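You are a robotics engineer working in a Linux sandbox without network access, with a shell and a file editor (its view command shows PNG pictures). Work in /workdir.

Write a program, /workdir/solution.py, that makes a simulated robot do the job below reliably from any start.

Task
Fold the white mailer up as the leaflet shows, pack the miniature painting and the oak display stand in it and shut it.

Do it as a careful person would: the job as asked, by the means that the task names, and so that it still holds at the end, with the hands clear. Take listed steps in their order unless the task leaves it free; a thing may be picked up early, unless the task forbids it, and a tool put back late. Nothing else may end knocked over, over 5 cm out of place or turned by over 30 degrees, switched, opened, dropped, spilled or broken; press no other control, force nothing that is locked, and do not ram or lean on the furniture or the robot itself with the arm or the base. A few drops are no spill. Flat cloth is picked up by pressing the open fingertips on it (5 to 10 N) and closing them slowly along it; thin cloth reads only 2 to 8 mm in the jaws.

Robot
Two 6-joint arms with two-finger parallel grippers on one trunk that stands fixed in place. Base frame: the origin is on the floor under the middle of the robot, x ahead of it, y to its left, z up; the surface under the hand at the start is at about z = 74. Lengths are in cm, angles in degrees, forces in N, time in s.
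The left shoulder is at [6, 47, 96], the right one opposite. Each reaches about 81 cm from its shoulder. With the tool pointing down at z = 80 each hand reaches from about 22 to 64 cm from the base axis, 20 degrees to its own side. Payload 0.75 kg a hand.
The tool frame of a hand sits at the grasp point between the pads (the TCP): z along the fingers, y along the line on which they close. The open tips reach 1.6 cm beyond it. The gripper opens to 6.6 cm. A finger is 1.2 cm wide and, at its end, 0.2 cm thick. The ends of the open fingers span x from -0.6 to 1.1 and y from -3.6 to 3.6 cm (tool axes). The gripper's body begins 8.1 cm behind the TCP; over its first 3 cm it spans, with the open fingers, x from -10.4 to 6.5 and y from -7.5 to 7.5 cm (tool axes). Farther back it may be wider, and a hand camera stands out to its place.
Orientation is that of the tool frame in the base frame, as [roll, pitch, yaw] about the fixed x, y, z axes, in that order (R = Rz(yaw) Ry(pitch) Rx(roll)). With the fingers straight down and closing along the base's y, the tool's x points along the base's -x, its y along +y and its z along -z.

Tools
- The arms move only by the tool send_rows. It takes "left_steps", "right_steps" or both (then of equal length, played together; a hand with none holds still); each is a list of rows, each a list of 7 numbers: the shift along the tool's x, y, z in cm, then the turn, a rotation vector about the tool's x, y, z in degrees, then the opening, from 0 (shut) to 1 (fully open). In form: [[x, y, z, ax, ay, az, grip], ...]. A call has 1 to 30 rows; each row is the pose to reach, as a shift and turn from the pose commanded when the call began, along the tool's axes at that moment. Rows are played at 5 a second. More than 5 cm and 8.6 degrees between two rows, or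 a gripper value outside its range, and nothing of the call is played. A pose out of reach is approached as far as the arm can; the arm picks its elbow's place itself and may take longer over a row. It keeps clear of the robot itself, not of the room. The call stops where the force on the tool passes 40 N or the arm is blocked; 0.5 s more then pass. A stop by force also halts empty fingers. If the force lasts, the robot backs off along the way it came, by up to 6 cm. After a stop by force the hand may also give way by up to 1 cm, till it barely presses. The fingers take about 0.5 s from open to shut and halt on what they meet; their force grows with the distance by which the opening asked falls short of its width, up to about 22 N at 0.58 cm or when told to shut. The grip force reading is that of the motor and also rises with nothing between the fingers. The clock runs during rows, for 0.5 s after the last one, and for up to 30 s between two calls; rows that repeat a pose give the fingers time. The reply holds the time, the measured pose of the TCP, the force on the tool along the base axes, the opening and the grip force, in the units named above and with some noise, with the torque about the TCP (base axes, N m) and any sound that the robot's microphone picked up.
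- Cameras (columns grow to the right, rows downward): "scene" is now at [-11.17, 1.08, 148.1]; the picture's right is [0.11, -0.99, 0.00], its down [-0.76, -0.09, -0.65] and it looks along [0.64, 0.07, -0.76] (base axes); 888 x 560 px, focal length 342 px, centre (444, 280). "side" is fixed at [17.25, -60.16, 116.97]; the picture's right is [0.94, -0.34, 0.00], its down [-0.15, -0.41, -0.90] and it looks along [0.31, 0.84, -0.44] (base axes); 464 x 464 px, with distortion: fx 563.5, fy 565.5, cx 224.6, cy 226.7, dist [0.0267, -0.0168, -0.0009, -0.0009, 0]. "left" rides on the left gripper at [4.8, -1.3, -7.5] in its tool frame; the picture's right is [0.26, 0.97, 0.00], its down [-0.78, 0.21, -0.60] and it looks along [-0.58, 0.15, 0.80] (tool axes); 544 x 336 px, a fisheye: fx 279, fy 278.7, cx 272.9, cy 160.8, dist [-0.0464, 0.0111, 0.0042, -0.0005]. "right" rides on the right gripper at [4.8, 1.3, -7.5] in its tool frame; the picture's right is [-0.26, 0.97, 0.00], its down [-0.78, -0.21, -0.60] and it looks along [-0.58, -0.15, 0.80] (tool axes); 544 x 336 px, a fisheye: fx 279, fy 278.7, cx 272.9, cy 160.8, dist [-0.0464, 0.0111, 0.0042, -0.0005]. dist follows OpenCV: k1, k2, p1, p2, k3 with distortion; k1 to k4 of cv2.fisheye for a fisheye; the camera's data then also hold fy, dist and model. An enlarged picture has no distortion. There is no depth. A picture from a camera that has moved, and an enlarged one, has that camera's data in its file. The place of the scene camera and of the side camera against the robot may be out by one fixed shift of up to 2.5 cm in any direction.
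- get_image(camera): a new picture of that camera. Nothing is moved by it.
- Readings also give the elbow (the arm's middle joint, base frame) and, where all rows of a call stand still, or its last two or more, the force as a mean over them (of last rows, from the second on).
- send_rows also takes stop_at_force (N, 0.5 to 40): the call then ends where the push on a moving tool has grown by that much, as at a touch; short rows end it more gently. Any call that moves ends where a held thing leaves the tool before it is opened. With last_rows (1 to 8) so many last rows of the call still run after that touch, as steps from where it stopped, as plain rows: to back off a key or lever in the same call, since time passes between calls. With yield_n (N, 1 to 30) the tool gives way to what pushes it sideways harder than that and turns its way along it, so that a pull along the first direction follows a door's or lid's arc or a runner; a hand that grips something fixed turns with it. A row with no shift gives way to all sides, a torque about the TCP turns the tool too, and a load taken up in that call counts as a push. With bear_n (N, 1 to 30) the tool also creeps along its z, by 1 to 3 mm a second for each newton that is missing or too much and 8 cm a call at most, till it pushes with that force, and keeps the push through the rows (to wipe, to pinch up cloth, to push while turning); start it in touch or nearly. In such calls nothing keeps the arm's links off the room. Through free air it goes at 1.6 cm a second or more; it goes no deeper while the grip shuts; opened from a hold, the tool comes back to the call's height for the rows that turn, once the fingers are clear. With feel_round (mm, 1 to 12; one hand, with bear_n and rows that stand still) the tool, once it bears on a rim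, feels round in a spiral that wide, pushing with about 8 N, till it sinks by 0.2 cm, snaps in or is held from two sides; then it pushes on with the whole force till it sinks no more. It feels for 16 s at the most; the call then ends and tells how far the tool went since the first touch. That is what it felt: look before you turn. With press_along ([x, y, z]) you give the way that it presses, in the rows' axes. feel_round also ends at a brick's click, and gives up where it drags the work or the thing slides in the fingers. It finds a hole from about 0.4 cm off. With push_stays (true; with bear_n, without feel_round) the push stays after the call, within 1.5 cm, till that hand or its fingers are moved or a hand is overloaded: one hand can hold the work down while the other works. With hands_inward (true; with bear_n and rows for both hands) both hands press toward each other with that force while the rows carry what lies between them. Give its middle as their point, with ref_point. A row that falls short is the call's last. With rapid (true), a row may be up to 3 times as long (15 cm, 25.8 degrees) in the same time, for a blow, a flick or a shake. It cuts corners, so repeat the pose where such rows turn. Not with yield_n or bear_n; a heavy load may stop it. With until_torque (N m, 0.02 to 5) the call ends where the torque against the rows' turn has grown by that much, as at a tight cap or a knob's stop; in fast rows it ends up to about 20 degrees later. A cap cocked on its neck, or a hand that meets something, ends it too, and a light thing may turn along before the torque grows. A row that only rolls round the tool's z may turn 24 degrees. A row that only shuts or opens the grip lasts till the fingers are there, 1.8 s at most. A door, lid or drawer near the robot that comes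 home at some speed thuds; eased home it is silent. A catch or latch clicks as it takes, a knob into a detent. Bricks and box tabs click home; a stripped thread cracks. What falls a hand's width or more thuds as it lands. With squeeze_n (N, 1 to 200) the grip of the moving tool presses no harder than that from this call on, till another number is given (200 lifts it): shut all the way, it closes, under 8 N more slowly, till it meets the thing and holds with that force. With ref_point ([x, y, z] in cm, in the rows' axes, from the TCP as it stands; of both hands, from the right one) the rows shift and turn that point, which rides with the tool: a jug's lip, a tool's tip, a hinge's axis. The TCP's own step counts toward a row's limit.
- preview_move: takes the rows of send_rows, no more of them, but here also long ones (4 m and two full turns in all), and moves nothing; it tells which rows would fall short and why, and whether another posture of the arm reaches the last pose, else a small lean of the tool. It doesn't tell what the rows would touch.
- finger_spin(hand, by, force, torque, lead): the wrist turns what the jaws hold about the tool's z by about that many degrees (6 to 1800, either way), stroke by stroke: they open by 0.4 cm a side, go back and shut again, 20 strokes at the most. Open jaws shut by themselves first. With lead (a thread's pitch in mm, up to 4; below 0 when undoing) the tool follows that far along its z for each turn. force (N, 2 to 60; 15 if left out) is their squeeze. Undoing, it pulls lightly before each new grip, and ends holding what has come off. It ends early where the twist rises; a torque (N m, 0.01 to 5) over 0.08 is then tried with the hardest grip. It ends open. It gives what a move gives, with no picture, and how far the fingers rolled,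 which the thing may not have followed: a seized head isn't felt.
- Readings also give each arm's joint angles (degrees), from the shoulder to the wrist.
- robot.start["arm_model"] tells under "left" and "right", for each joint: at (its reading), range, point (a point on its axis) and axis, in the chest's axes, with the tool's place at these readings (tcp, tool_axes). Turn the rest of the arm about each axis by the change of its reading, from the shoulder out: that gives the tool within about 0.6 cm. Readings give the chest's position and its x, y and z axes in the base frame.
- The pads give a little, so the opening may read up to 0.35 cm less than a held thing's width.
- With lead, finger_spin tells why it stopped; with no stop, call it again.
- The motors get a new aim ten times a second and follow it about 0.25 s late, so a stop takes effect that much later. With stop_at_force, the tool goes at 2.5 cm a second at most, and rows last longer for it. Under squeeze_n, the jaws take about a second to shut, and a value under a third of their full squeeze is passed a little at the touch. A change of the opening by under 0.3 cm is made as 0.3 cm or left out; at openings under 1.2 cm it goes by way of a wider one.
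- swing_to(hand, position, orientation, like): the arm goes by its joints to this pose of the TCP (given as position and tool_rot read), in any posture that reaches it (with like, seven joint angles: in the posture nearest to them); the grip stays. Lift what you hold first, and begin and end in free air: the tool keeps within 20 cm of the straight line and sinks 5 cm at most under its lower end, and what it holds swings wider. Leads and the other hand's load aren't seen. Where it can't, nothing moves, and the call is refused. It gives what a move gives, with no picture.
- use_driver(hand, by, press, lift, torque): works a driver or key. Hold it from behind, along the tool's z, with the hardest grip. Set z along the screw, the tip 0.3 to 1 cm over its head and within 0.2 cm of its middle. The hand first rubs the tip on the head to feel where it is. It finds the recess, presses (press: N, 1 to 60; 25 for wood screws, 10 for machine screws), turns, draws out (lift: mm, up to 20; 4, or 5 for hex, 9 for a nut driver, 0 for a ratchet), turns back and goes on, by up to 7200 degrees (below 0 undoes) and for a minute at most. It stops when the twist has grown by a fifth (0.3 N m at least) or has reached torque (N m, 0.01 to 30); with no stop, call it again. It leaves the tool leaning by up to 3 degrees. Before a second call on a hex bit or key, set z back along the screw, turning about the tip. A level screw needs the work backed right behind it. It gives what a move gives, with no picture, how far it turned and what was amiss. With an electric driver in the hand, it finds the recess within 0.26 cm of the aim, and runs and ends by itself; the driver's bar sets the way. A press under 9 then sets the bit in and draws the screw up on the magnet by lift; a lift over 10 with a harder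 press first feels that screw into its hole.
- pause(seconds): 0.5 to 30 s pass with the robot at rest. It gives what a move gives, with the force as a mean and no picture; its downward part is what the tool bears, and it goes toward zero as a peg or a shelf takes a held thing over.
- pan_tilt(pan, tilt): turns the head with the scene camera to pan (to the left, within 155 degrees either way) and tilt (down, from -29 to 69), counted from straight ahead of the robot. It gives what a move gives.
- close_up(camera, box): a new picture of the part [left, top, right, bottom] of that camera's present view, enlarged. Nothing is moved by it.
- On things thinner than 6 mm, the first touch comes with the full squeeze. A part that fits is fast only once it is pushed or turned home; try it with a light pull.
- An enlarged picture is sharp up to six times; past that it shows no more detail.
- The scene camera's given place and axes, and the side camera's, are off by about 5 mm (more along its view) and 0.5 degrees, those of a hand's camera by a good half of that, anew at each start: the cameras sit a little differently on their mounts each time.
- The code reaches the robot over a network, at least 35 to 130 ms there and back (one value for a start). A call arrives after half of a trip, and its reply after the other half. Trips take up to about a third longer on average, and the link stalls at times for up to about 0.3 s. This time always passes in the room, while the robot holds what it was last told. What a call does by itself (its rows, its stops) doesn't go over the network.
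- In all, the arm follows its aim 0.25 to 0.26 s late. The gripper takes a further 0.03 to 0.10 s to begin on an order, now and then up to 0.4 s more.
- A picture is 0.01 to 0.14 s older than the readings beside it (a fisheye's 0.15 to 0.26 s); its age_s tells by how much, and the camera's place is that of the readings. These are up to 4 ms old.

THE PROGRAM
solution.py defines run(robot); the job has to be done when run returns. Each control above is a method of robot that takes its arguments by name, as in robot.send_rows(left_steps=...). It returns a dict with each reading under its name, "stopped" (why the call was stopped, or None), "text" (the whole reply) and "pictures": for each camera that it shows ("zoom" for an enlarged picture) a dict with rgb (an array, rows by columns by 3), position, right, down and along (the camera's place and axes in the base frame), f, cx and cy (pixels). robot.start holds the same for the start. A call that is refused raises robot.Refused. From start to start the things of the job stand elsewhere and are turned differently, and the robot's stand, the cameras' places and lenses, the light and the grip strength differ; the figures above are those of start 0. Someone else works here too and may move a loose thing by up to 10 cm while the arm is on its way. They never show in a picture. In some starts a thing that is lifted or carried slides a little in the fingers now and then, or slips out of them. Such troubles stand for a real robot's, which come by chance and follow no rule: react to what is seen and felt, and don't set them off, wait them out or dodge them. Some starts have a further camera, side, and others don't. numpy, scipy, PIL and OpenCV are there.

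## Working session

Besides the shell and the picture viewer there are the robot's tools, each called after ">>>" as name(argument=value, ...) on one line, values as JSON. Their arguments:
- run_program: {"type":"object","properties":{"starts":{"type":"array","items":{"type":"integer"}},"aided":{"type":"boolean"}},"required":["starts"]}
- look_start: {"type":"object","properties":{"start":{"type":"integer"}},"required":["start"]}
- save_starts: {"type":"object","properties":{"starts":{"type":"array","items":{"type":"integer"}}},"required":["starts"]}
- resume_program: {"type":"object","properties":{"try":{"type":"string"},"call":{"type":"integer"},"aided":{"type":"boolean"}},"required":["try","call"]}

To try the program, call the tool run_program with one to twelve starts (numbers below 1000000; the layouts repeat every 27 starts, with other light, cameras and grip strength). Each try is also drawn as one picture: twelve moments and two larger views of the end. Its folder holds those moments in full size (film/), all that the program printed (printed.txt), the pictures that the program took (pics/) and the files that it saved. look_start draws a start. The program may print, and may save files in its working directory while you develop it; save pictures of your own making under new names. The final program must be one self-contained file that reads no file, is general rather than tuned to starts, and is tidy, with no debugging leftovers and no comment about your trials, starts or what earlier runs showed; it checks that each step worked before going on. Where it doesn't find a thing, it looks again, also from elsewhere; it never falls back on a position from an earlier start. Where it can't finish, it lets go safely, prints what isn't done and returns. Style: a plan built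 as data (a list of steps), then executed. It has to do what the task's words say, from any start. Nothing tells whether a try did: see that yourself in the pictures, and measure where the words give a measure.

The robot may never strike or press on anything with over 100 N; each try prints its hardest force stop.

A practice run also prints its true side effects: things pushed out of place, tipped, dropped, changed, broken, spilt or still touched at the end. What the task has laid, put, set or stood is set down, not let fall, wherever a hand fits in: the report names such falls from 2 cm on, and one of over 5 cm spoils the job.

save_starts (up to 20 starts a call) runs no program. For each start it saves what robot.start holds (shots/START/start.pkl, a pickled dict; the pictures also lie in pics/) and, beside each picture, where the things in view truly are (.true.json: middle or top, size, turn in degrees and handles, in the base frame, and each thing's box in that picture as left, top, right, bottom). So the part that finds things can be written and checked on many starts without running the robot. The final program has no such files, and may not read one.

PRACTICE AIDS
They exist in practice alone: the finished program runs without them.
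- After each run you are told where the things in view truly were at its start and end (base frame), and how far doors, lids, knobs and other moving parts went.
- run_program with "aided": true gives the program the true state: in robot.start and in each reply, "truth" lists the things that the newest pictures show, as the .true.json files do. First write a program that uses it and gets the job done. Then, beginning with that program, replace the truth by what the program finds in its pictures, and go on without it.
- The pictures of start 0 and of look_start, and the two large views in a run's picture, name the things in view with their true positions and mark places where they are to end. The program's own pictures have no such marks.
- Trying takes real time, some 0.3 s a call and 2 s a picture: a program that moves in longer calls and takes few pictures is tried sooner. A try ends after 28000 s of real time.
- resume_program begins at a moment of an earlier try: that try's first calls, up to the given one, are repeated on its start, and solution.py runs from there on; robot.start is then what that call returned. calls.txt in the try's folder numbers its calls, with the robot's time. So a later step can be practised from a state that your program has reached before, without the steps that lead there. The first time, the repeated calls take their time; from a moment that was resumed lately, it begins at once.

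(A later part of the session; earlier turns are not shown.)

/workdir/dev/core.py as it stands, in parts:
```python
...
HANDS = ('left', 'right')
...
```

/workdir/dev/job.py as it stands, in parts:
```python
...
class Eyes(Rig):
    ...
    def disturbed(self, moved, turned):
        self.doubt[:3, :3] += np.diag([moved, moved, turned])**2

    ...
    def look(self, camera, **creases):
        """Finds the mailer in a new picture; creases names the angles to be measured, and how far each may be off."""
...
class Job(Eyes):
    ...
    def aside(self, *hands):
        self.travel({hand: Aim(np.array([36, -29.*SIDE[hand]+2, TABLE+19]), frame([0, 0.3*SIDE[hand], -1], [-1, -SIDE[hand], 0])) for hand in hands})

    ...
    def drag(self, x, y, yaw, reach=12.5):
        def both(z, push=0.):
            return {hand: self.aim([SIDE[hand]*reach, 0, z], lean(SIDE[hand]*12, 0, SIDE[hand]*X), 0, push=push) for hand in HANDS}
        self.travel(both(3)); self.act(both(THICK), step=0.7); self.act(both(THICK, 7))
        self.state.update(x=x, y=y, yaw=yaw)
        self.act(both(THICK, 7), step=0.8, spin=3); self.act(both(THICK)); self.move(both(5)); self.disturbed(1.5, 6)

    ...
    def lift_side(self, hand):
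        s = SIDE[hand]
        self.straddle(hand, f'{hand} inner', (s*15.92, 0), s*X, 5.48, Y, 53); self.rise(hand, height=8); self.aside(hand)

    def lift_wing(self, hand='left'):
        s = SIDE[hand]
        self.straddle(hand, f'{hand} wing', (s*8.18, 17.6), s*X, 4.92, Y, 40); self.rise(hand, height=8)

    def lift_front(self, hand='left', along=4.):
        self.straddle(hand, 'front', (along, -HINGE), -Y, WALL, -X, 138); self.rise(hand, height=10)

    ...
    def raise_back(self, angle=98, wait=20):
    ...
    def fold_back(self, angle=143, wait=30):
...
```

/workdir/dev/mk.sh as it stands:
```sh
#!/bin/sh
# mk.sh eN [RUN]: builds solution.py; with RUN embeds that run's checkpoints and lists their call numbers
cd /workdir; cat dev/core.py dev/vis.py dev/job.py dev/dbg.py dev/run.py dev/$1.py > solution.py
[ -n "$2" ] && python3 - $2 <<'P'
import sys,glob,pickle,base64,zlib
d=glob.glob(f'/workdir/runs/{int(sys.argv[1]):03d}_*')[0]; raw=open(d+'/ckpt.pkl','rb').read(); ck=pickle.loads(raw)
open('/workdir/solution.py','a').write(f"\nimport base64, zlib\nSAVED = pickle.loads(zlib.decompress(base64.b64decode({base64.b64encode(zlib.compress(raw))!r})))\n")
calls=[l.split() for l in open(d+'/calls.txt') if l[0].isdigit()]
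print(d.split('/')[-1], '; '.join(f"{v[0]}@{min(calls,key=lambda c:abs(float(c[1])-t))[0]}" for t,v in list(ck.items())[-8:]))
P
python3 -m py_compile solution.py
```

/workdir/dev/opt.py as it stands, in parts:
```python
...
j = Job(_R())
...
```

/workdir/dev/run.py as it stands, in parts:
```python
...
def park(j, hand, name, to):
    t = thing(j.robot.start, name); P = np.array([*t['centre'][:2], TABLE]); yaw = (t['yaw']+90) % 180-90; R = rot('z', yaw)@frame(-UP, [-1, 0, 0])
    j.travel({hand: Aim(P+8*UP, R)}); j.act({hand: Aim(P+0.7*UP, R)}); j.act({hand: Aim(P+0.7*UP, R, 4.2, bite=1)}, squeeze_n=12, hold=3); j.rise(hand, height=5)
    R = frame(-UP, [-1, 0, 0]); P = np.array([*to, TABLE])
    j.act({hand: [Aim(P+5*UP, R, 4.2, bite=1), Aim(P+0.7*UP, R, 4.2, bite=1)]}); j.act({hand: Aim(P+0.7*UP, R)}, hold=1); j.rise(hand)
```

```bash
cd /workdir; cat dev/mock.py dev/opt.py; echo ----; cat tmp/t1.py; echo ----; cat tmp/t3.py; cat dev/sheet.py
```

```text
"""mock.py [start] [first step]: runs solution.py on an ideal arm; prints reach, joint margins and clearances per step."""
import sys, pickle, numpy as np
G = {'__name__': 'sol'}; exec(open('/workdir/solution.py').read(), G); G.pop('SAVED', None); globals().update({k: v for k, v in G.items() if not k.startswith('__')})
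def boxpts(x, y, b, d=1.0):
    g = np.stack(np.meshgrid(*[np.linspace(u, v, max(2, int(abs(v-u)/d)+1)) for u, v in (x, y, b)]), -1).reshape(-1, 3); g[:, 2] = 1.62-g[:, 2]; return g
def body(h, gap):
    f = []
    for b in np.arange(2., 8.9, 0.5):
        c = min(b, 5.7)
        for s in (-1, 1): f += [(x, s*(gap/2+y), 1.62-b) for x in np.linspace(-0.19-0.32*c, 0.85+0.19*c, 4) for y in (0.08*c, 0.1+0.45*c)]
    return dict(finger=np.array(f), rail=boxpts((-3.2, 3.2), (-7.5, 7.5), (8.8, 11.8)), d405=boxpts((-10.4, -3), (-2.5, 2.5), (11, 15.5)),
                cam=boxpts((3, 6.5), (-3, .5) if h == 'left' else (-.5, 3), (9, 11)), wrist=boxpts((-2.8, 2.8), (-2.8, 2.8), (11.8, 24), 1.4))
def panel_dist(P, state, names, pl):
    best = (99, names[0])
    for n, (R, p) in pl.items():
        if n not in names: continue
        b = (P-p)@R; poly = OUTLINES[n].astype(np.float32); dd = np.hypot(b[:, 2], np.linalg.norm(np.maximum(0, np.maximum(poly.min(0)-b[:, :2], b[:, :2]-poly.max(0))), axis=1)); near = np.argsort(dd)[:12]; near = near[dd[near] < 2]
        for v in b[near]:
            d = np.hypot(max(0, -cv2.pointPolygonTest(poly, (float(v[0]), float(v[1])), True)), v[2])-0.15
            if d < best[0]: best = (d, n)
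    return best
class Mock:
    Refused = Exception
    def __init__(s, st):
        s.start = st; s.t = 0; s.pose = {h: (np.array(st[h+'_position']), rpy(st[h+'_tool_rot'])) for h in HANDS}; s.gap = dict.fromkeys(HANDS, 6.6)
        s.q = {h: np.delete(np.array(st[h+'_joint angles'], float), 2) for h in HANDS}; s.worst = {}; s.job = None
    def reply(s):
        r = dict(time=s.t, stopped=None, text='', pictures={})
        for h in HANDS:
            r.update({h+'_position': s.pose[h][0], h+'_tool_rot': Rot.from_matrix(s.pose[h][1]).as_euler('xyz', degrees=True), h+'_finger_gap': s.gap[h], h+'_joint angles': np.insert(s.q[h], 2, 0), h+'_contact_force': [0, 0, 0], h+'_gripper_force': 5})
        return r
    def note(s, key, v, what=''):
        if v < s.worst.get(key, (1e9,))[0]: s.worst[key] = (v, f'{what}@{s.job.axes.T@(s.pose[s.h][0]+s.pose[s.h][1]@TIP-s.job.origin).round(0)}'.replace(' ', '') if 0 else f'{what}@'+','.join(f'{c:.0f}' for c in s.job.axes.T@(s.pose[s.h][0]+s.pose[s.h][1]@TIP-s.job.origin)))
    def check(s, hands):
        pl = placed(s.job.state); hands = HANDS
        pts = {h: {k: v@s.pose[h][1].T+s.pose[h][0] for k, v in body(h, s.gap[h]).items()} for h in HANDS}
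        for h in HANDS:
            j = chain(h, s.q[h])[2]; line = np.concatenate([np.linspace(j[1], j[2], 12), np.linspace(j[2], j[3], 14)])
            pts[h]['arm'] = (line[:, None]+3.5*np.array([[1, 0, 0], [-1, 0, 0], [0, 1, 0], [0, -1, 0], [0, 0, 1], [0, 0, -1]])).reshape(-1, 3)[24:]
        for h in hands:
            s.h = h; q = s.q[h]; m = np.minimum(q-LOW, HIGH-q); s.note(h[0]+' limit', m.min(), f'j{m.argmin()}'); s.note(h[0]+' q4', abs(q[4]))
            s.note(h[0]+' stretch', 60.6-np.linalg.norm(chain(h, q)[2][3]-SHOULDER[h]))
            for k, P in pts[h].items():
                if k != 'finger': s.note(h[0]+' table', P[:, 2].min()-74, k)
                s.note(h[0]+' plate', np.hypot(np.maximum(P[:, 0]-17, 0), np.maximum(P[:, 2]-83.3, 0)).min(), k)
                s.note(h[0]+' counter', np.hypot(np.maximum(P[:, 1]+38, 0), np.maximum(P[:, 2]-91, 0)).min(), k)
                s.note(h[0]+' leaflet', 62-P[:, 0].max(), k)
                for n in PANELS:
                    d, n = panel_dist(P, s.job.state, [n], pl); s.note(h[0]+' '+n.replace(' ', '_')+(' fcard' if k == 'finger' else ' card'), d, k)
        from scipy.spatial import cKDTree
        A, B = (np.concatenate(list(pts[h].values())) for h in HANDS); s.note('hands', cKDTree(A).query(B)[0].min())
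    def send_rows(s, left_steps=None, right_steps=None, **o):
        st = {h: (r, *s.pose[h]) for h, r in (('left', left_steps), ('right', right_steps)) if r}
        n = len(next(iter(st.values()))[0])
        for i in range(n):
            for h, (r, p, R) in st.items():
                s.pose[h] = (p+R@r[i][:3], R@turn(r[i][3:6])); s.q[h] = ik(h, *s.pose[h], s.q[h]); s.gap[h] = s.job.arms[h].aim.gap if 0 else max(r[i][6]*6.6, 0)
            keep = dict(s.job.state)
            for h in st:
                tip = s.pose[h][0]+s.pose[h][1]@TIP; a = min(NOTED[h], key=lambda a: np.linalg.norm(a.tip()-tip))
                if a.note and np.linalg.norm(a.tip()-tip) < 0.5: s.job.state.update({k: max(v, keep.get(k, 0)) if PANELS[k][0] else v for k, v in a.note.items()})
            if s.on and (i % 2 or i == n-1): s.check(list(st))
            s.job.state = keep
        s.t += n*0.2+0.5; return s.reply()
    def get_image(s, camera): return s.start
    def pause(s, seconds): s.t += seconds; return s.reply()
st = pickle.load(open(f'/workdir/shots/{sys.argv[1]}/start.pkl', 'rb'))
import json; st['truth'] = json.load(open(f'/workdir/shots/{sys.argv[1]}/pics/000_scene.true.json'))
if isinstance(st['truth'], dict): st['truth'] = next(v for v in st['truth'].values() if isinstance(v, list))
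G['SAG'][:] = 0; G['LAG'][:] = 0; G['STIFF'][:] = 1e9
for k in ('rep', 'zoom', 'sync'): G[k] = lambda *a, **k: None
J = G['Job']; J.look = J.find_mounts = lambda *a, **k: None; J.disturbed = J.look; G['Rig'].send = G['_send']
NOTED = {}; _rows = G['Arm'].rows
def rows(self, aims): NOTED[self.name] = aims; return _rows(self, aims)
G['Arm'].rows = rows
m = Mock(st); j = m.job = J(m); m.on = False; LIM = {'limit': 8, 'q4': 15, 'stretch': 4.5, 'table': 1.2, 'plate': 1.5, 'counter': 2, 'leaflet': 2, 'card': 0.9, 'fcard': 0.1, 'hands': 2.5}
MOVING = G.get('MOVING', {})
for name, step in G['STEPS']:
    m.on = m.on or len(sys.argv) < 3 or name == sys.argv[2]; m.worst = {}; m.moving = MOVING.get(name, ())
    try: step(j)
    except Failed as e:
        import traceback; print('FAILED', name, e, [f'{f.name}:{f.lineno}' for f in traceback.extract_tb(e.__traceback__)][1:-1]); break
    finally:
        if m.on: print(f'{name} t={m.t:.0f}:', '; '.join(f'{k} {v:.1f} {w}' for k, (v, w) in m.worst.items() if v < LIM[k.split()[-1]]))
"""Fast clearance scores and a small optimiser for hand poses. exec this; j is a Job on an ideal arm."""
import sys, pickle, numpy as np
G = {'__name__': 'sol'}; exec(''.join(open(f'/workdir/dev/{n}.py').read() for n in ('core', 'vis', 'job', 'dbg')), G); globals().update({k: v for k, v in G.items() if not k.startswith('__')})
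from scipy.spatial import cKDTree, ConvexHull
class _R:
    start = pickle.load(open('/workdir/shots/4/start.pkl', 'rb'))
    def get_image(s, camera): return s.start
j = Job(_R())
def shell(x, y, b, d=1.1):
    ax = [np.linspace(u, v, max(2, int(abs(v-u)/d)+2)) for u, v in (x, y, b)]; idx = np.stack(np.meshgrid(*[np.arange(len(a)) for a in ax], indexing='ij'), -1).reshape(-1, 3)
    idx = idx[((idx == 0) | (idx == [len(a)-1 for a in ax])).any(1)]; g = np.column_stack([a[i] for a, i in zip(ax, idx.T)]); g[:, 2] = 1.62-g[:, 2]; return g
BODY = {h: dict(rail=shell((-3.2, 3.2), (-7.5, 7.5), (8.8, 11.8)), d405=shell((-10.4, -3), (-2.5, 2.5), (11, 15.5), 1.4), cam=shell((3, 6.5), (-3, .5) if h == 'left' else (-.5, 3), (9, 11)),
                wrist=shell((-2.8, 2.8), (-2.8, 2.8), (11.8, 24), 1.9)) for h in HANDS}
_F = np.array([(x, s, s*y, 1.62-b) for b in np.arange(0, 8.9, 0.4) for c in [min(b, 5.7)] for s in (-1, 1) for x in np.linspace(-0.19-0.32*c, 0.85+0.19*c, 3) for y in (0.08*c, 0.1+0.45*c)])
def cloud(h, aim, q):
    p = aim.tip()-aim.R@TIP; parts = dict(finger=np.column_stack([_F[:, 0], _F[:, 1]*aim.gap/2+_F[:, 2], _F[:, 3]]), **BODY[h]); parts = {k: v@aim.R.T+p for k, v in parts.items()}
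    if q is not None:
        jt = chain(h, q)[2]; line = np.concatenate([np.linspace(jt[1], jt[2], 8)[4:], np.linspace(jt[2], jt[3], 10)])
        parts['arm'] = (line[:, None]+3.5*np.array([[1, 0, 0], [-1, 0, 0], [0, 1, 0], [0, -1, 0], [0, 0, 1], [0, 0, -1]])).reshape(-1, 3)
    return np.concatenate(list(parts.values())), np.concatenate([[k]*len(v) for k, v in parts.items()])
HULL = {n: ConvexHull(o).equations for n, o in OUTLINES.items()}
NEED = dict(limit=10, q4=18, stretch=3.5, table=1.5, plate=2.5, counter=2.5, leaflet=2, card=1.5, fcard=0.5, hands=3.)
def margins(h, aim, state, other=None, touch=(), stand=()):
    """name: (clearance, needed, part)"""
    q = j.arms[h].solve(aim); out = {}
    d = np.linalg.norm(aim.tip()-aim.R@TIP-HAND*aim.R[:, 2]-SHOULDER[h]); out['stretch'] = (60.6-d, NEED['stretch'], '')
    if q is not None:
        m = np.minimum(q-LOW, HIGH-q); out['limit'] = (m.min(), NEED['limit'], f'j{m.argmin()}'); out['q4'] = (q[4], NEED['q4'], '')
    P, part = cloud(h, aim, q); fing = part == 'finger'
    def put(name, dist, need, mask=None):
        if mask is not None: dist = np.where(mask, dist, 99)
        i = dist.argmin(); out[name] = (dist[i], need, part[i])
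    put('table', P[:, 2]-74, NEED['table'], ~fing)
    for name, a, b in (('plate', P[:, 0]-17, P[:, 2]-83.3), ('counter', P[:, 1]+38, P[:, 2]-91)):
        put(name, np.hypot(np.maximum(a, 0), np.maximum(b, 0))+np.minimum(np.maximum(a, b), 0), NEED[name])
    put('leaflet', 62-P[:, 0], NEED['leaflet'])
    for n, (R, p) in placed(state).items():
        b = (P-p)@R; side = (b[:, :2]@HULL[n][:, :2].T+HULL[n][:, 2]).max(1); dist = np.hypot(np.maximum(side, 0), b[:, 2])-0.15
        for k in ('rail', 'd405', 'cam', 'wrist', 'finger'):        # a part that passes through a panel
            m = (part == k) & (side < 0) & (np.abs(b[:, 2]) < 2.5)
            if m.any() and b[m, 2].min() < 0 < b[m, 2].max() and not (k == 'finger' and aim.gap > 0.5):
                i = np.nonzero(m)[0][np.abs(b[m, 2]).argmin()]; dist[i] = -min(-b[m, 2].min(), b[m, 2].max(), -side[m].min())
        put(n, dist, NEED['card'], ~fing)
        if n not in touch: put(n+'/f', dist, NEED['fcard'], fing)
    if other is not None: put('hands', other.query(P, distance_upper_bound=6)[0].clip(0, 6), NEED['hands'])
    return out
def tree(h, aim): return cKDTree(cloud(h, aim, j.arms[h].solve(aim))[0])
def cost(out): return sum(max(0, 1-v/need)**2*(3 if k.endswith('/f') and 0 else 1) for k, (v, need, _) in out.items())
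def path_cost(h, aims, other=None, touch=(), states=({},)):
    qs = [q for q in (j.arms[h].solve(a) for a in aims) if q is not None]
    return 1e-4*np.sum(np.maximum(np.abs(np.diff(qs, axis=0))-35, 0)**2)*(len(qs) > 1)+sum(cost(margins(h, a, {**j.state, **s, **(a.note or {})}, other, touch)) for a in aims for s in states)/len(aims)
def show(h, aims, other=None, touch=(), states=({},)):
    for a in aims:
        q = j.arms[h].solve(a); worst = {}
        for s in states:
            for k, v in margins(h, a, {**j.state, **s, **(a.note or {})}, other, touch).items():
                if v[0] < v[1]*0.8 and v[0] < worst.get(k, (99,))[0]: worst[k] = v
        print(' '.join(f'{v:.0f}' for v in (a.note or {}).values()), (j.axes.T@(a.at-j.origin)).round(1), None if q is None else q.round(), '; '.join(f'{k} {v:.1f} {w}' for k, (v, _, w) in worst.items()))
def cem(f, x0, sigma, n=24, iters=25, seed=0):
    rng = np.random.default_rng(seed); x = np.array(x0, float); s = np.ones(len(x))*sigma; best = (f(x), x.copy())
    for _ in range(iters):
        xs = np.vstack([x+s*rng.standard_normal((n, len(x))), best[1]]); c = np.array([f(v) for v in xs[:-1]]+[best[0]]); top = np.argsort(c)[:n//4]
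        best = (c[top[0]], xs[top[0]]); s = 0.7*s+0.3*np.sqrt(((xs[top]-x)**2).mean(0)); x = xs[top].mean(0)
    return best

def spot_R(keys, angle):
    at = np.interp(angle, [k[0] for k in keys], range(len(keys))); i = min(int(at), len(keys)-2); (_, a, A), (_, b, B) = keys[i:i+2]
    return np.array(a)+(at-i)*(np.array(b)-a), A@turn((at-i)*rotvec(A.T@B))
----
exec(open('/workdir/dev/opt.py').read())
import time
hand=sys.argv[1]; s=SIDE[hand]; which=sys.argv[2]; e=1 if which=='back' else -1; lid=float(sys.argv[3])
j.state=dict(x=36.5,y=3,yaw=-90,front=82,back=80,lid=lid,**{'left inner':23,'right inner':23,'left wing':19})
name=f'{hand} {which} ear'
if which=='front': j.state[f'{hand} back ear']=85
hold=j.aim([-s*5,-0.5,0.3],pose(-s,20,0,0),0); show(OTHER[hand],[hold],touch=('floor',)); other=tree(OTHER[hand],hold)
def aims(v):
    keys=[(a,(s*(8.99+3.3),e*(5.65+1.6)),pose(s,*v[3*i:3*i+3])) for i,a in enumerate((0,70,150))]
    return [replace(j.against(name,a,*spot_R(keys,a)),note={name:a}) for a in (-8,25,55,85,115,150)]
states=({},{'lid':lid+8,'back':85,'front':86})
def f(v):
    A=aims(v); c=path_cost(hand,A,other,(name,),states)
    for a,w in zip(A,(0.01,0.01,0.02,0.05,0.1,0.2)):
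        R,p=placed({**j.state,**a.note})[name]; c+=w*(abs((a.at-p)@R[:,2])-0.5)**2
    V=np.reshape(v,(3,3)); return c+2e-5*np.sum(np.diff(V,axis=0)**2)
for spin in map(float,sys.argv[4:]):
    t=time.time(); c,v=cem(f,[25,0,spin,15,-10*(e>0),spin,10,-15*(e>0),spin],12,iters=20); print(hand,which,round(c,3),v.round(),round(time.time()-t)); show(hand,aims(v),other,(name,),states)
----
exec(open('/workdir/dev/opt.py').read())
for hand in HANDS:
    j.state=dict(x=36.5,y=3,yaw=-90,front=82,back=80,lid=-30,**{'left inner':23,'right inner':23,'left wing':19},**{f'{h} {e} ear':88 for h in HANDS for e in ('front','back')})
    s=SIDE[hand]; hold=j.aim([-s*5,-2,0.3],pose(-s,21,-6,0),0); show(OTHER[hand],[hold],touch=("floor",),states=({},{f"{OTHER[hand]} {k}":90 for k in ("outer","top","inner")})); other=tree(OTHER[hand],hold)
    A=j.side_path(hand); show(hand,A[::2]+A[-1:],other,(f'{hand} inner',f'{hand} outer',f'{hand} top')); print(np.array([a.gap for a in A]).round(1))
"""sheet.py RUN [pattern] [cols] [width] [slice] : contact sheet of a run's pictures -> tmp/a.png"""
import sys, glob, cv2, numpy as np, os
run=glob.glob(f'/workdir/runs/{int(sys.argv[1]):03d}_*')[0]
pat=sys.argv[2] if len(sys.argv)>2 else 'zoom'
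cols=int(sys.argv[3]) if len(sys.argv)>3 else 3
w=int(sys.argv[4]) if len(sys.argv)>4 else 500
fs=sorted(glob.glob(run+'/film/*.png')) if pat=='film' else sorted(f for p in pat.split(',') for f in glob.glob(f'{run}/pics/*{p}*.png') if not os.path.basename(f).startswith('000'))
if len(sys.argv)>5:
    fs=eval('fs['+sys.argv[5]+']') if ':' in sys.argv[5] else [fs[int(i)] for i in sys.argv[5].split(',')]
ims=[]
for f in fs:
    im=cv2.resize(cv2.imread(f),(w,int(w*560/888)),interpolation=cv2.INTER_AREA)
    cv2.putText(im,os.path.basename(f)[:-4],(3,14),0,0.5,(0,0,255),1); ims.append(im)
while len(ims)%cols: ims.append(np.zeros_like(ims[0]))
cv2.imwrite('/workdir/tmp/a.png',np.vstack([np.hstack(ims[i:i+cols]) for i in range(0,len(ims),cols)]))
print(len(fs))
```

View /workdir/start0/pics/000_scene.png

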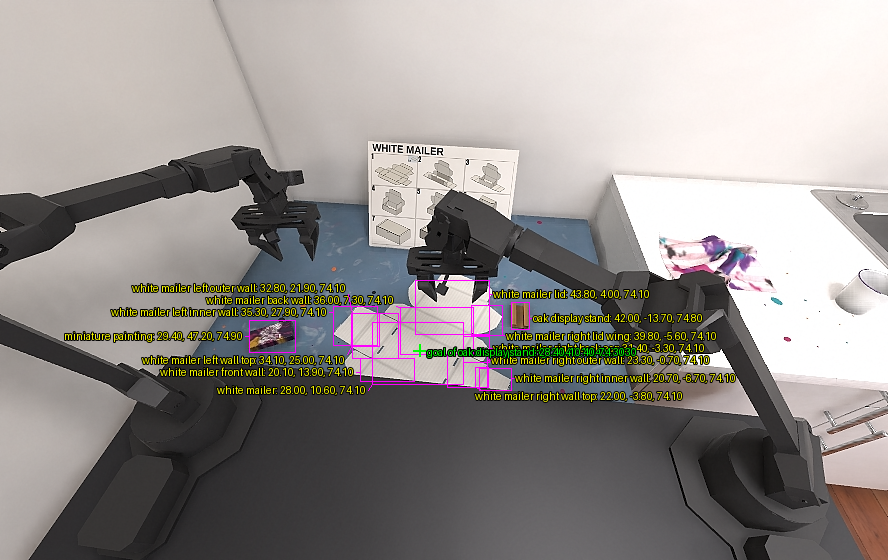

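```bash
cd /workdir; sed -i 's/j.state=dict(x=36.5,y=3,yaw=-90,front=82,back=80/j.state=dict(x=36.5,y=4,yaw=-90,front=82,back=82/; s/hold=j.aim(\[-s\*5,-0.5,0.3\],pose(-s,20,0,0),0)/hold=j.aim([-s*3.6,-2.2,0.3],pose(-s,19,0,180),0)/' tmp/t1.py
(python3 tmp/t1.py right back -3 -60 60 180 > tmp/o1 2>&1 &) ; (python3 tmp/t1.py left back -3 -60 60 180 > tmp/o2 2>&1 &)
cat > dev/e10.py <<'E'
def station(j, *to, **creases):
    j.drag(*to); j.aside(*HANDS); j.look('scene', **creases)
STEPS = [('begin', begin), ('park', lambda j: park(j, 'right', 'oak display stand', (48, -28))),
         ('drag', lambda j: station(j, 33., 1, -90)),
         ('sideL', lambda j: j.lift_side('left')), ('sideR', lambda j: j.lift_side('right')),
         ('drag2', lambda j: station(j, 33., 9, -65, **{'left inner': 10, 'right inner': 10})),
         ('wing', lambda j: j.lift_wing()),
         ('front', lambda j: (j.lift_front(), j.aside('left'), j.disturbed(0.5, 2), j.look('scene', front=10, **{'left wing': 8}))),
         ('fork', lambda j: j.raise_back()),
         ('drag3', lambda j: station(j, 36.5, 4, -90)),
         ('backover', lambda j: j.fold_back()),
         ]
E
sh dev/mk.sh e10 33
```

```text
033_start4 sideL@60; sideR@74; drag2@85; wing@97; front@116; fork@141; drag3@152; backover@170
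```

>>> resume_program(try="033_start4", call=97, aided=true)

```text
start 4: the program ran to its end; ended at 393 s after 81 calls; force stops 0; side effects: none; picture: runs/037_start4/film.png
truly, at the start (base frame, cm): white mailer middle [36.2, 12.9, 74.1], turned -126.0 degrees; miniature painting middle [35.5, 42.6, 74.9], turned -35.0 degrees; white mailer inside top [36.5, 12.7, 74.3], turned -126.0 degrees; oak display stand middle [43.8, -13.6, 74.8], turned -30.0 degrees; white mailer right wall top middle [27.1, 0.2, 74.1], turned to 0.0 degrees (shut 90.0, open 0.0); white mailer right outer wall middle [29.0, 2.9, 74.1], turned to -0.0 degrees (shut 90.0, open 0.0); white mailer right inner wall middle [25.2, -2.4, 74.1], turned to 0.0 degrees (shut 90.0, open 0.0); white mailer right back ear middle [36.4, -1.4, 74.1], turned to 0.0 degrees (shut 90.0, open 0.0); white mailer right front ear middle [22.6, 8.5, 74.1], turned to -0.0 degrees (shut 90.0, open 0.0); white mailer right lid wing middle [44.1, -5.5, 74.1], turned to 0.0 degrees (shut 90.0, open 0.0); white mailer back wall middle [43.2, 7.9, 74.1], turned to -0.0 degrees (shut 90.0, open 0.0); white mailer front wall middle [29.2, 17.9, 74.1], turned to 0.0 degrees (shut 90.0, open 0.0); white mailer lid middle [50.1, 3.0, 74.1], turned to -0.0 degrees (shut 90.0, open 0.0); white mailer left front ear middle [36.0, 27.2, 74.1], turned to -0.0 degrees (shut 90.0, open 0.0); white mailer left inner wall middle [47.2, 28.2, 74.1], turned to 0.0 degrees (shut 90.0, open 0.0); white mailer left wall top middle [45.3, 25.6, 74.1], turned to 0.0 degrees (shut 90.0, open 0.0)
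truly, at the end (base frame, cm): white mailer middle [36.4, 3.9, 74.2], turned -89.0 degrees; miniature painting middle [35.5, 42.6, 74.9], turned -35.0 degrees; white mailer inside top [36.8, 3.9, 74.3], turned -89.0 degrees; oak display stand middle [48.0, -27.3, 74.8], turned 1.0 degrees; white mailer left lid wing middle [42.9, 14.4, 85.6], turned to 13.4 degrees (shut 90.0, open 0.0); white mailer left inner wall middle [36.0, 22.5, 75.3], turned to 22.5 degrees (shut 90.0, open 0.0); white mailer right inner wall middle [36.8, -14.6, 75.3], turned to 22.7 degrees (shut 90.0, open 0.0); white mailer left wall top middle [36.1, 19.5, 74.2], turned to 0.2 degrees (shut 90.0, open 0.0); white mailer right lid wing middle [43.8, -6.3, 85.5], turned to 0.0 degrees (shut 90.0, open 0.0); white mailer left back ear middle [42.2, 15.5, 76.9], turned to -1.3 degrees (shut 90.0, open 0.0); white mailer left front ear middle [30.0, 15.3, 76.9], turned to -0.5 degrees (shut 90.0, open 0.0); white mailer left outer wall middle [36.1, 16.2, 74.2], turned to 0.3 degrees (shut 90.0, open 0.0); white mailer right wall top middle [36.7, -11.7, 74.2], turned to 0.4 degrees (shut 90.0, open 0.0); white mailer right front ear middle [30.4, -7.7, 76.9], turned to -0.5 degrees (shut 90.0, open 0.0); white mailer right back ear middle [42.7, -7.4, 76.9], turned to -1.3 degrees (shut 90.0, open 0.0); white mailer right outer wall middle [36.6, -8.4, 74.2], turned to -0.0 degrees (shut 90.0, open 0.0)
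truly, parts that move: white mailer right wall top turns from 90 (shut) to 0 (open) degrees: 0 at the start, 0 to 0.5 on the way, 0.4 at the end; white mailer right outer wall turns from 90 (shut) to 0 (open) degrees: -0 at the start, -0 to 1.2 on the way, -0 at the end; white mailer right inner wall turns from 90 (shut) to 0 (open) degrees: 0 at the start, 0 to 22.8 on the way, 22.7 at the end; white mailer right back ear turns from 90 (shut) to 0 (open) degrees: 0 at the start, -1.3 to 0 on the way, -1.3 at the end; white mailer right front ear turns from 90 (shut) to 0 (open) degrees: -0 at the start, -0.5 to -0 on the way, -0.5 at the end; white mailer right lid wing turns from 90 (shut) to 0 (open) degrees: 0 at the start, 0 to 0 on the way, 0 at the end; white mailer back wall turns from 90 (shut) to 0 (open) degrees: -0 at the start, -0 to 141.2 on the way, 84 at the end; white mailer front wall turns from 90 (shut) to 0 (open) degrees: 0 at the start, 0 to 134.4 on the way, 79.4 at the end
W=17 Rin=23
== fork
look left [ 0.33  0.03  0.06  0.14 -0.43  0.06] [ 33.3    9.32 -69.09]  118/118
track l: [-13.87  14.8    0.65] miss0.2 gap 6.59 g0 F[-6. -7.  7.] box 33.0,9.2,-69 LlidW=17 f=80
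track l: [-12.37  14.69   0.51] miss0.1 gap 6.59 g0 F[-6. -6.  6.] box 33.0,9.2,-69 LlidW=17 f=80
track l: [-10.54  14.69   0.41] miss0.1 gap 6.59 g0 F[-7. -6.  7.] box 33.0,9.2,-69 LlidW=19 f=80
track l: [-8.93 14.81  0.33] miss0.3 gap 6.59 g0 F[-9. -7.  6.] box 33.0,9.2,-69 LlidW=27 f=80
track l: [-8.81 14.56  1.06] miss0.4 gap 6.59 g0 F[  4.   9. -14.] box 33.0,9.2,-69 LlidW=29 b=5 f=80
track l: [-7.6  15.01  1.85] miss0.9 gap 6.59 g0 F[ -7.   1. -11.] box 33.3,9.1,-72 LlidW=32 b=10 f=80 lid=3
half l: [-7.49  9.97  6.11] miss0.7 gap 6.59 g0 F[ 2. 11. -7.] box 33.3,9.1,-72 LlidW=24 b=57 f=80 lid=3
over l: [-7.45  4.94  6.84] miss0.3 gap 6.59 g0 F[  3.   6. -13.] r: [ 2.11 -1.26  0.29] miss0.3 gap 0.0 g10 F[ 3. -1. 15.] box 33.2,9.1,-72 Lin=23 LlidW=20 b=101 f=80 lid=2
out l: [-15.96  11.37   9.4 ] miss0.4 gap 6.59 g0 F[  6.   8. -10.] box 33.2,9.1,-71 Lin=22 LlidW=19 b=55 f=80
look scene [ 0.03 -0.12 -0.02  0.01  0.03  0.07] [ 33.41   9.43 -71.1 ] back=58~1 lid=-1~1 left back ear=-1~1 left wing=18~1 277/376
   box 33.2,9.1,-71 Lin=22 LlidW=19 Rin=23 b=55 lid=1
== drag3
look scene [ 0.03 -0.07 -0.03 -0.    0.03  0.06] [ 36.3    4.28 -89.  ]  223/383
   box 36.0,3.9,-89 Lin=22 LlidW=19 Rin=23
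== backover
in l: [-6.78 10.84  8.73] miss0.5 gap 5.67 g0 F[ -6. -12.   6.] box 36.0,3.9,-89 LlidW=19 b=51 f=80
pinch l: [-6.85 10.88  8.46] miss0.2 gap 0.85 g1 F[2. 5. 4.] box 36.0,3.9,-89 LlidW=13 b=56 f=80
half l: [-6.74  2.93  9.69] miss0.6 gap 0.2 g26 F[ 2. 10. -2.] r: [ 0.96 -0.99  0.37] miss0.2 gap 0.0 g15 F[ 7. -4. 19.] box 36.0,3.9,-89 LlidW=6 b=105 f=80 lid=2
left l: [-6.71  2.81  9.69] miss0.6 gap 0.2 g26 F[ 1.  8. -0.] box 36.0,3.9,-89 Lin=22 LlidW=6 Rin=23 b=106 f=80 lid=1
over l: [-6.5  -1.76  6.79] miss0.6 gap 0.21 g26 F[ 4.  5. 11.] box 36.1,3.7,-89 LbE=-3 Lin=22 LlidW=6 Rin=23 b=138 f=79 lid=1
held l: [-6.57 -2.05  6.47] miss0.4 gap 0.24 g26 F[3. 1. 8.] box 36.0,3.8,-90 LbE=-11 Lin=22 LlidW=6 Rin=23 b=141 f=79 lid=-1
back l: [-6.89  7.    9.99] miss0.3 gap 0.21 g25 F[ -4. -11.   6.] box 36.4,3.9,-89 LbE=-1 Lin=22 LlidW=7 Rin=23 b=84 lid=-1
look scene [-0.03 -0.08 -0.03  0.02 -0.    0.01] [ 36.66   4.29 -88.86] back=84~0 lid=-2~1 front=80~0 left back ear=-2~1 right back ear=-4~1 left wing=13~1 300/406
   box 36.4,3.9,-89 LbE=-1 Lin=22 LlidW=13 RbE=-1 Rin=23
```

```bash
cd /workdir; head -30 runs/037_start4/printed.txt; cat tmp/o1 tmp/o2
```

```text
resumed after wing 159.7 159.7
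== front
look left [-0.13  0.37 -0.03  0.1   0.23  0.6 ] [ 33.11   8.95 -69.33] front=-1~1 111/189
down l: [ 4.14 -5.07  0.48] miss0.3 gap 6.59 g0 F[-5.  0.  8.] box 32.8,9.1,-69 Lin=23 Rin=23
close l: [ 4.17 -5.9   0.36] miss0.6 gap 5.67 g10 F[ 3. -4. 18.] box 32.8,9.1,-69 Lin=23 Rin=23
roll l: [ 4.03 -5.7   0.43] miss0.4 gap 5.59 g8 F[-14.  -9.  19.] box 32.9,9.1,-70 Rin=23 f=52
back l: [ 4.13 -5.2   0.45] miss0.2 gap 6.57 g0 F[-4.  1. 14.] box 33.0,9.2,-70 Lin=23 Rin=23 f=22
close l: [ 4.15 -5.62  0.37] miss0.4 gap 5.1 g8 F[-1. -3. 10.] box 32.9,9.2,-70 Lin=23 Rin=23 f=22
roll l: [ 4.08 -5.62  1.03] miss0.8 gap 4.26 g8 F[-10.  -5.  14.] box 32.9,9.2,-70 Rin=23 f=79
back l: [ 4.19 -5.11  0.4 ] miss0.3 gap 6.57 g0 F[ 7.  1. 14.] box 33.3,9.3,-70 Lin=23 Rin=23 f=37
close l: [ 4.08 -5.78  0.36] miss0.5 gap 4.35 g0 F[ 7. -3. 11.] box 32.8,9.0,-71 Lin=23 Rin=23 f=37
more l: [ 4.11 -5.82  0.37] miss0.5 gap 2.83 g2 F[-8. -2.  7.] box 32.7,9.1,-70 Lin=23 Rin=23 f=54
more l: [ 4.09 -5.82  0.36] miss0.5 gap 1.34 g3 F[-14.  -3.   8.] box 32.6,9.1,-70 Rin=23 f=70
more l: [ 4.09 -5.69  0.36] miss0.4 gap 0.27 g12 F[-14.  -4.  12.] box 32.7,9.1,-70 Rin=23 f=82
roll l: [ 4.32 -5.09  1.56] miss1.3 gap 0.78 g26 F[-22. -10.  26.] box 33.1,9.1,-69 tilt6 Lout=1 Rin=23 Rout=1 b=6 f=118
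held l: [ 3.96 -5.08  0.4 ] miss0.2 gap 0.21 g26 F[-0.  0. 11.] box 33.0,9.3,-69 Rin=23 f=134
back l: [ 4.06 -5.16  0.37] miss0.2 gap 2.46 g0 F[7. 1. 3.] box 33.0,9.2,-69 Lin=23 Rin=23 f=80
look scene [-0.3  -0.38  0.04  0.04 -0.1  -0.16] [ 33.36   9.34 -69.15] front=80~0 left wing=16~1 289/410
   box 33.0,9.3,-69 Lin=23 LlidW=17 Rin=23
== fork
look left [ 0.33  0.03  0.06  0.14 -0.43  0.06] [ 33.3    9.32 -69.09]  118/118
track l: [-13.87  14.8    0.65] miss0.2 gap 6.59 g0 F[-6. -7.  7.] box 33.0,9.2,-69 LlidW=17 f=80
track l: [-12.37  14.69   0.51] miss0.1 gap 6.59 g0 F[-6. -6.  6.] box 33.0,9.2,-69 LlidW=17 f=80
track l: [-10.54  14.69   0.41] miss0.1 gap 6.59 g0 F[-7. -6.  7.] box 33.0,9.2,-69 LlidW=19 f=80
track l: [-8.93 14.81  0.33] miss0.3 gap 6.59 g0 F[-9. -7.  6.] box 33.0,9.2,-69 LlidW=27 f=80
track l: [-8.81 14.56  1.06] miss0.4 gap 6.59 g0 F[  4.   9. -14.] box 33.0,9.2,-69 LlidW=29 b=5 f=80
track l: [-7.6  15.01  1.85] miss0.9 gap 6.59 g0 F[ -7.   1. -11.] box 33.3,9.1,-72 LlidW=32 b=10 f=80 lid=3
half l: [-7.49  9.97  6.11] miss0.7 gap 6.59 g0 F[ 2. 11. -7.] box 33.3,9.1,-72 LlidW=24 b=57 f=80 lid=3
over l: [-7.45  4.94  6.84] miss0.3 gap 6.59 g0 F[  3.   6. -13.] r: [ 2.11 -1.26  0.29] miss0.3 gap 0.0 g10 F[ 3. -1. 15.] box 33.2,9.1,-72 Lin=23 LlidW=20 b=101 f=80 lid=2
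out l: [-15.96  11.37   9.4 ] miss0.4 gap 6.59 g0 F[  6.   8. -10.] box 33.2,9.1,-71 Lin=22 LlidW=19 b=55 f=80
 [-3.6 -2.2  0.3] [ 49.  36. 101.  25.  30. 118.] left wing 0.7 rail
right back 1.099 [  50.   20.  -30.   20.  -18.  -93.   20.  -32. -112.] 21
-8 [12.1  7.8  1.5] [ 28.  52.  82.  66.  57. -75.] table 1.2 rail
25 [12.4  5.5  1.8] [ 34.  41. 100.  73.  36. -64.] right wing 1.2 rail
55 [11.8  3.9  2. ] [ 44.  35. 105.  45.  14.  -7.] q4 14.4 ; right wing 0.9 d405
85 [10.   2.7  2.2] [ 52.  35. 101. -14.  16.  71.] right wing 0.3 d405
115 [7.9 2.8 2.2] [ 56.  37.  99. -36.  16. 102.] right wing 0.1 d405
150 [6.4 3.9 2. ] [ 58.  40.  96. -55.  20. 128.] front 0.7 cam; right wing 0.2 d405; hands 2.2 rail; right front ear 1.0 rail
right back 0.896 [ 56.  35.  16.  23. -19. 103.  18. -35.  95.] 20
-8 [12.1  7.4  1.5] [  26.   58.   74.   66.   69. -117.] table 1.0 cam
25 [12.3  5.1  1.8] [  33.   47.   83.   48.   55. -137.] right wing 0.2 rail
55 [12.1  4.   2. ] [  43.   36.   98.   28.   28. -154.] right wing -0.3 rail; lid 0.7 rail
85 [9.9 2.7 2.2] [  53.   35.  104.  -19.   12. -121.] q4 11.7 ; right wing 0.8 cam
115 [8.  2.7 2.2] [ 57.  37. 101. -48.  16. -87.] 
150 [6.4 3.8 2. ] [ 60.  41.  96. -62.  23. -70.] right front ear 1.1 d405; hands 2.2 rail
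right back 2.264 [ 43.  30. 179.  38. -17. 145.   1. -31. 199.] 20
-8 [12.2  7.1  1.6] [29. 56. 70. 53. 69. 92.] 
25 [12.2  5.   1.9] [32. 45. 92. 62. 48. 89.] right wing 0.4 cam
55 [11.3  3.5  2.1] [ 39.  37. 106.  81.  26.  85.] right wing 0.3 cam
85 [9.9 2.7 2.2] [ 48.  35. 106.  48.  11. 117.] q4 11.3 ; right wing 0.7 cam
115 [8.2 2.6 2.2] [ 55.  38.  95. -18.  25. 165.] lid 0.3 rail; right wing -0.7 rail
150 [6.3 3.9 2. ] [ 62.  46.  81. -40.  44. 160.] front 0.0 rail; right front ear 0.0 rail; hands 0.5 cam; lid -0.2 rail; right wing 0.6 rail
 [ 3.6 -2.2  0.3] [ 55.  45.  83.  18.  38. 132.] 
left back 2.168 [  50.    8.  -21.   13.  -19.  -95.   17.  -33. -109.] 20
-8 [-12.    8.    1.4] [  20.   44.   99.   72.   52. -105.] 
25 [-12.5   5.7   1.8] [ 27.  34. 115.  87.  31. -92.] left wing 1.2 rail
55 [-12.1   4.    2. ] [ 39.  28. 118.  45.   8. -14.] q4 8.1 ; left wing 0.3 d405
85 [-10.3   2.7   2.2] [ 47.  28. 114. -27.  15.  79.] left wing 0.3 d405
115 [-7.9  2.8  2.2] [ 51.  30. 113. -52.  14. 113.] q4 13.9 ; left wing 0.1 d405
150 [-6.4  3.9  2. ] [ 53.  33. 112. -80.  16. 147.] front 0.3 cam; left wing -0.1 d405; hands 1.5 rail; left front ear 1.2 rail
left back 1.239 [ 53.  24.  26.   9. -36. 100.  18. -37.  95.] 20
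-8 [-12.    8.    1.4] [  18.   50.   90.   65.   64. -142.] 
25 [-12.5   5.5   1.8] [  28.   36.  101.   45.   42. -150.] left wing -0.2 rail
55 [-13.1   4.7   1.9] [  43.   28.  114.  -21.   15. -112.] lid 1.2 rail; left wing 0.1 rail
85 [-10.5   2.7   2.2] [ 55.  30. 119. -87.  23. -53.] front 1.2 rail
115 [-8.   2.7  2.2] [ 56.  32. 116. -88.  22. -49.] front 1.2 rail
150 [-6.4  3.8  2. ] [ 55.  33. 113. -94.  19. -41.] front 1.2 d405; left front ear 0.9 d405; hands 2.0 rail; left wing 0.8 cam
left back 0.93 [ 43.   9. 171.  44. -22. 174.  34. -26. 135.] 20
-8 [-12.    7.8   1.5] [22. 42. 98. 62. 49. 73.] 
25 [-12.5   5.6   1.8] [ 24.  36. 111.  77.  39.  56.] 
55 [-11.4   3.5   2.1] [ 29.  32. 122. 106.  31.  27.] left wing 0.6 cam
85 [-9.8  2.7  2.2] [ 36.  31. 125. 130.  27.  14.] left wing 1.0 cam
115 [-8.1  2.7  2.2] [ 41.  31. 123. 139.  20.  23.] left front ear 0.9 rail; left inner 0.5 d405; left wing 0.5 rail
150 [-6.4  3.8  2. ] [ 44.  32. 117. 142.  11.  39.] q4 10.8 ; front 1.1 rail; left wing -0.6 cam; lid 1.1 cam
```

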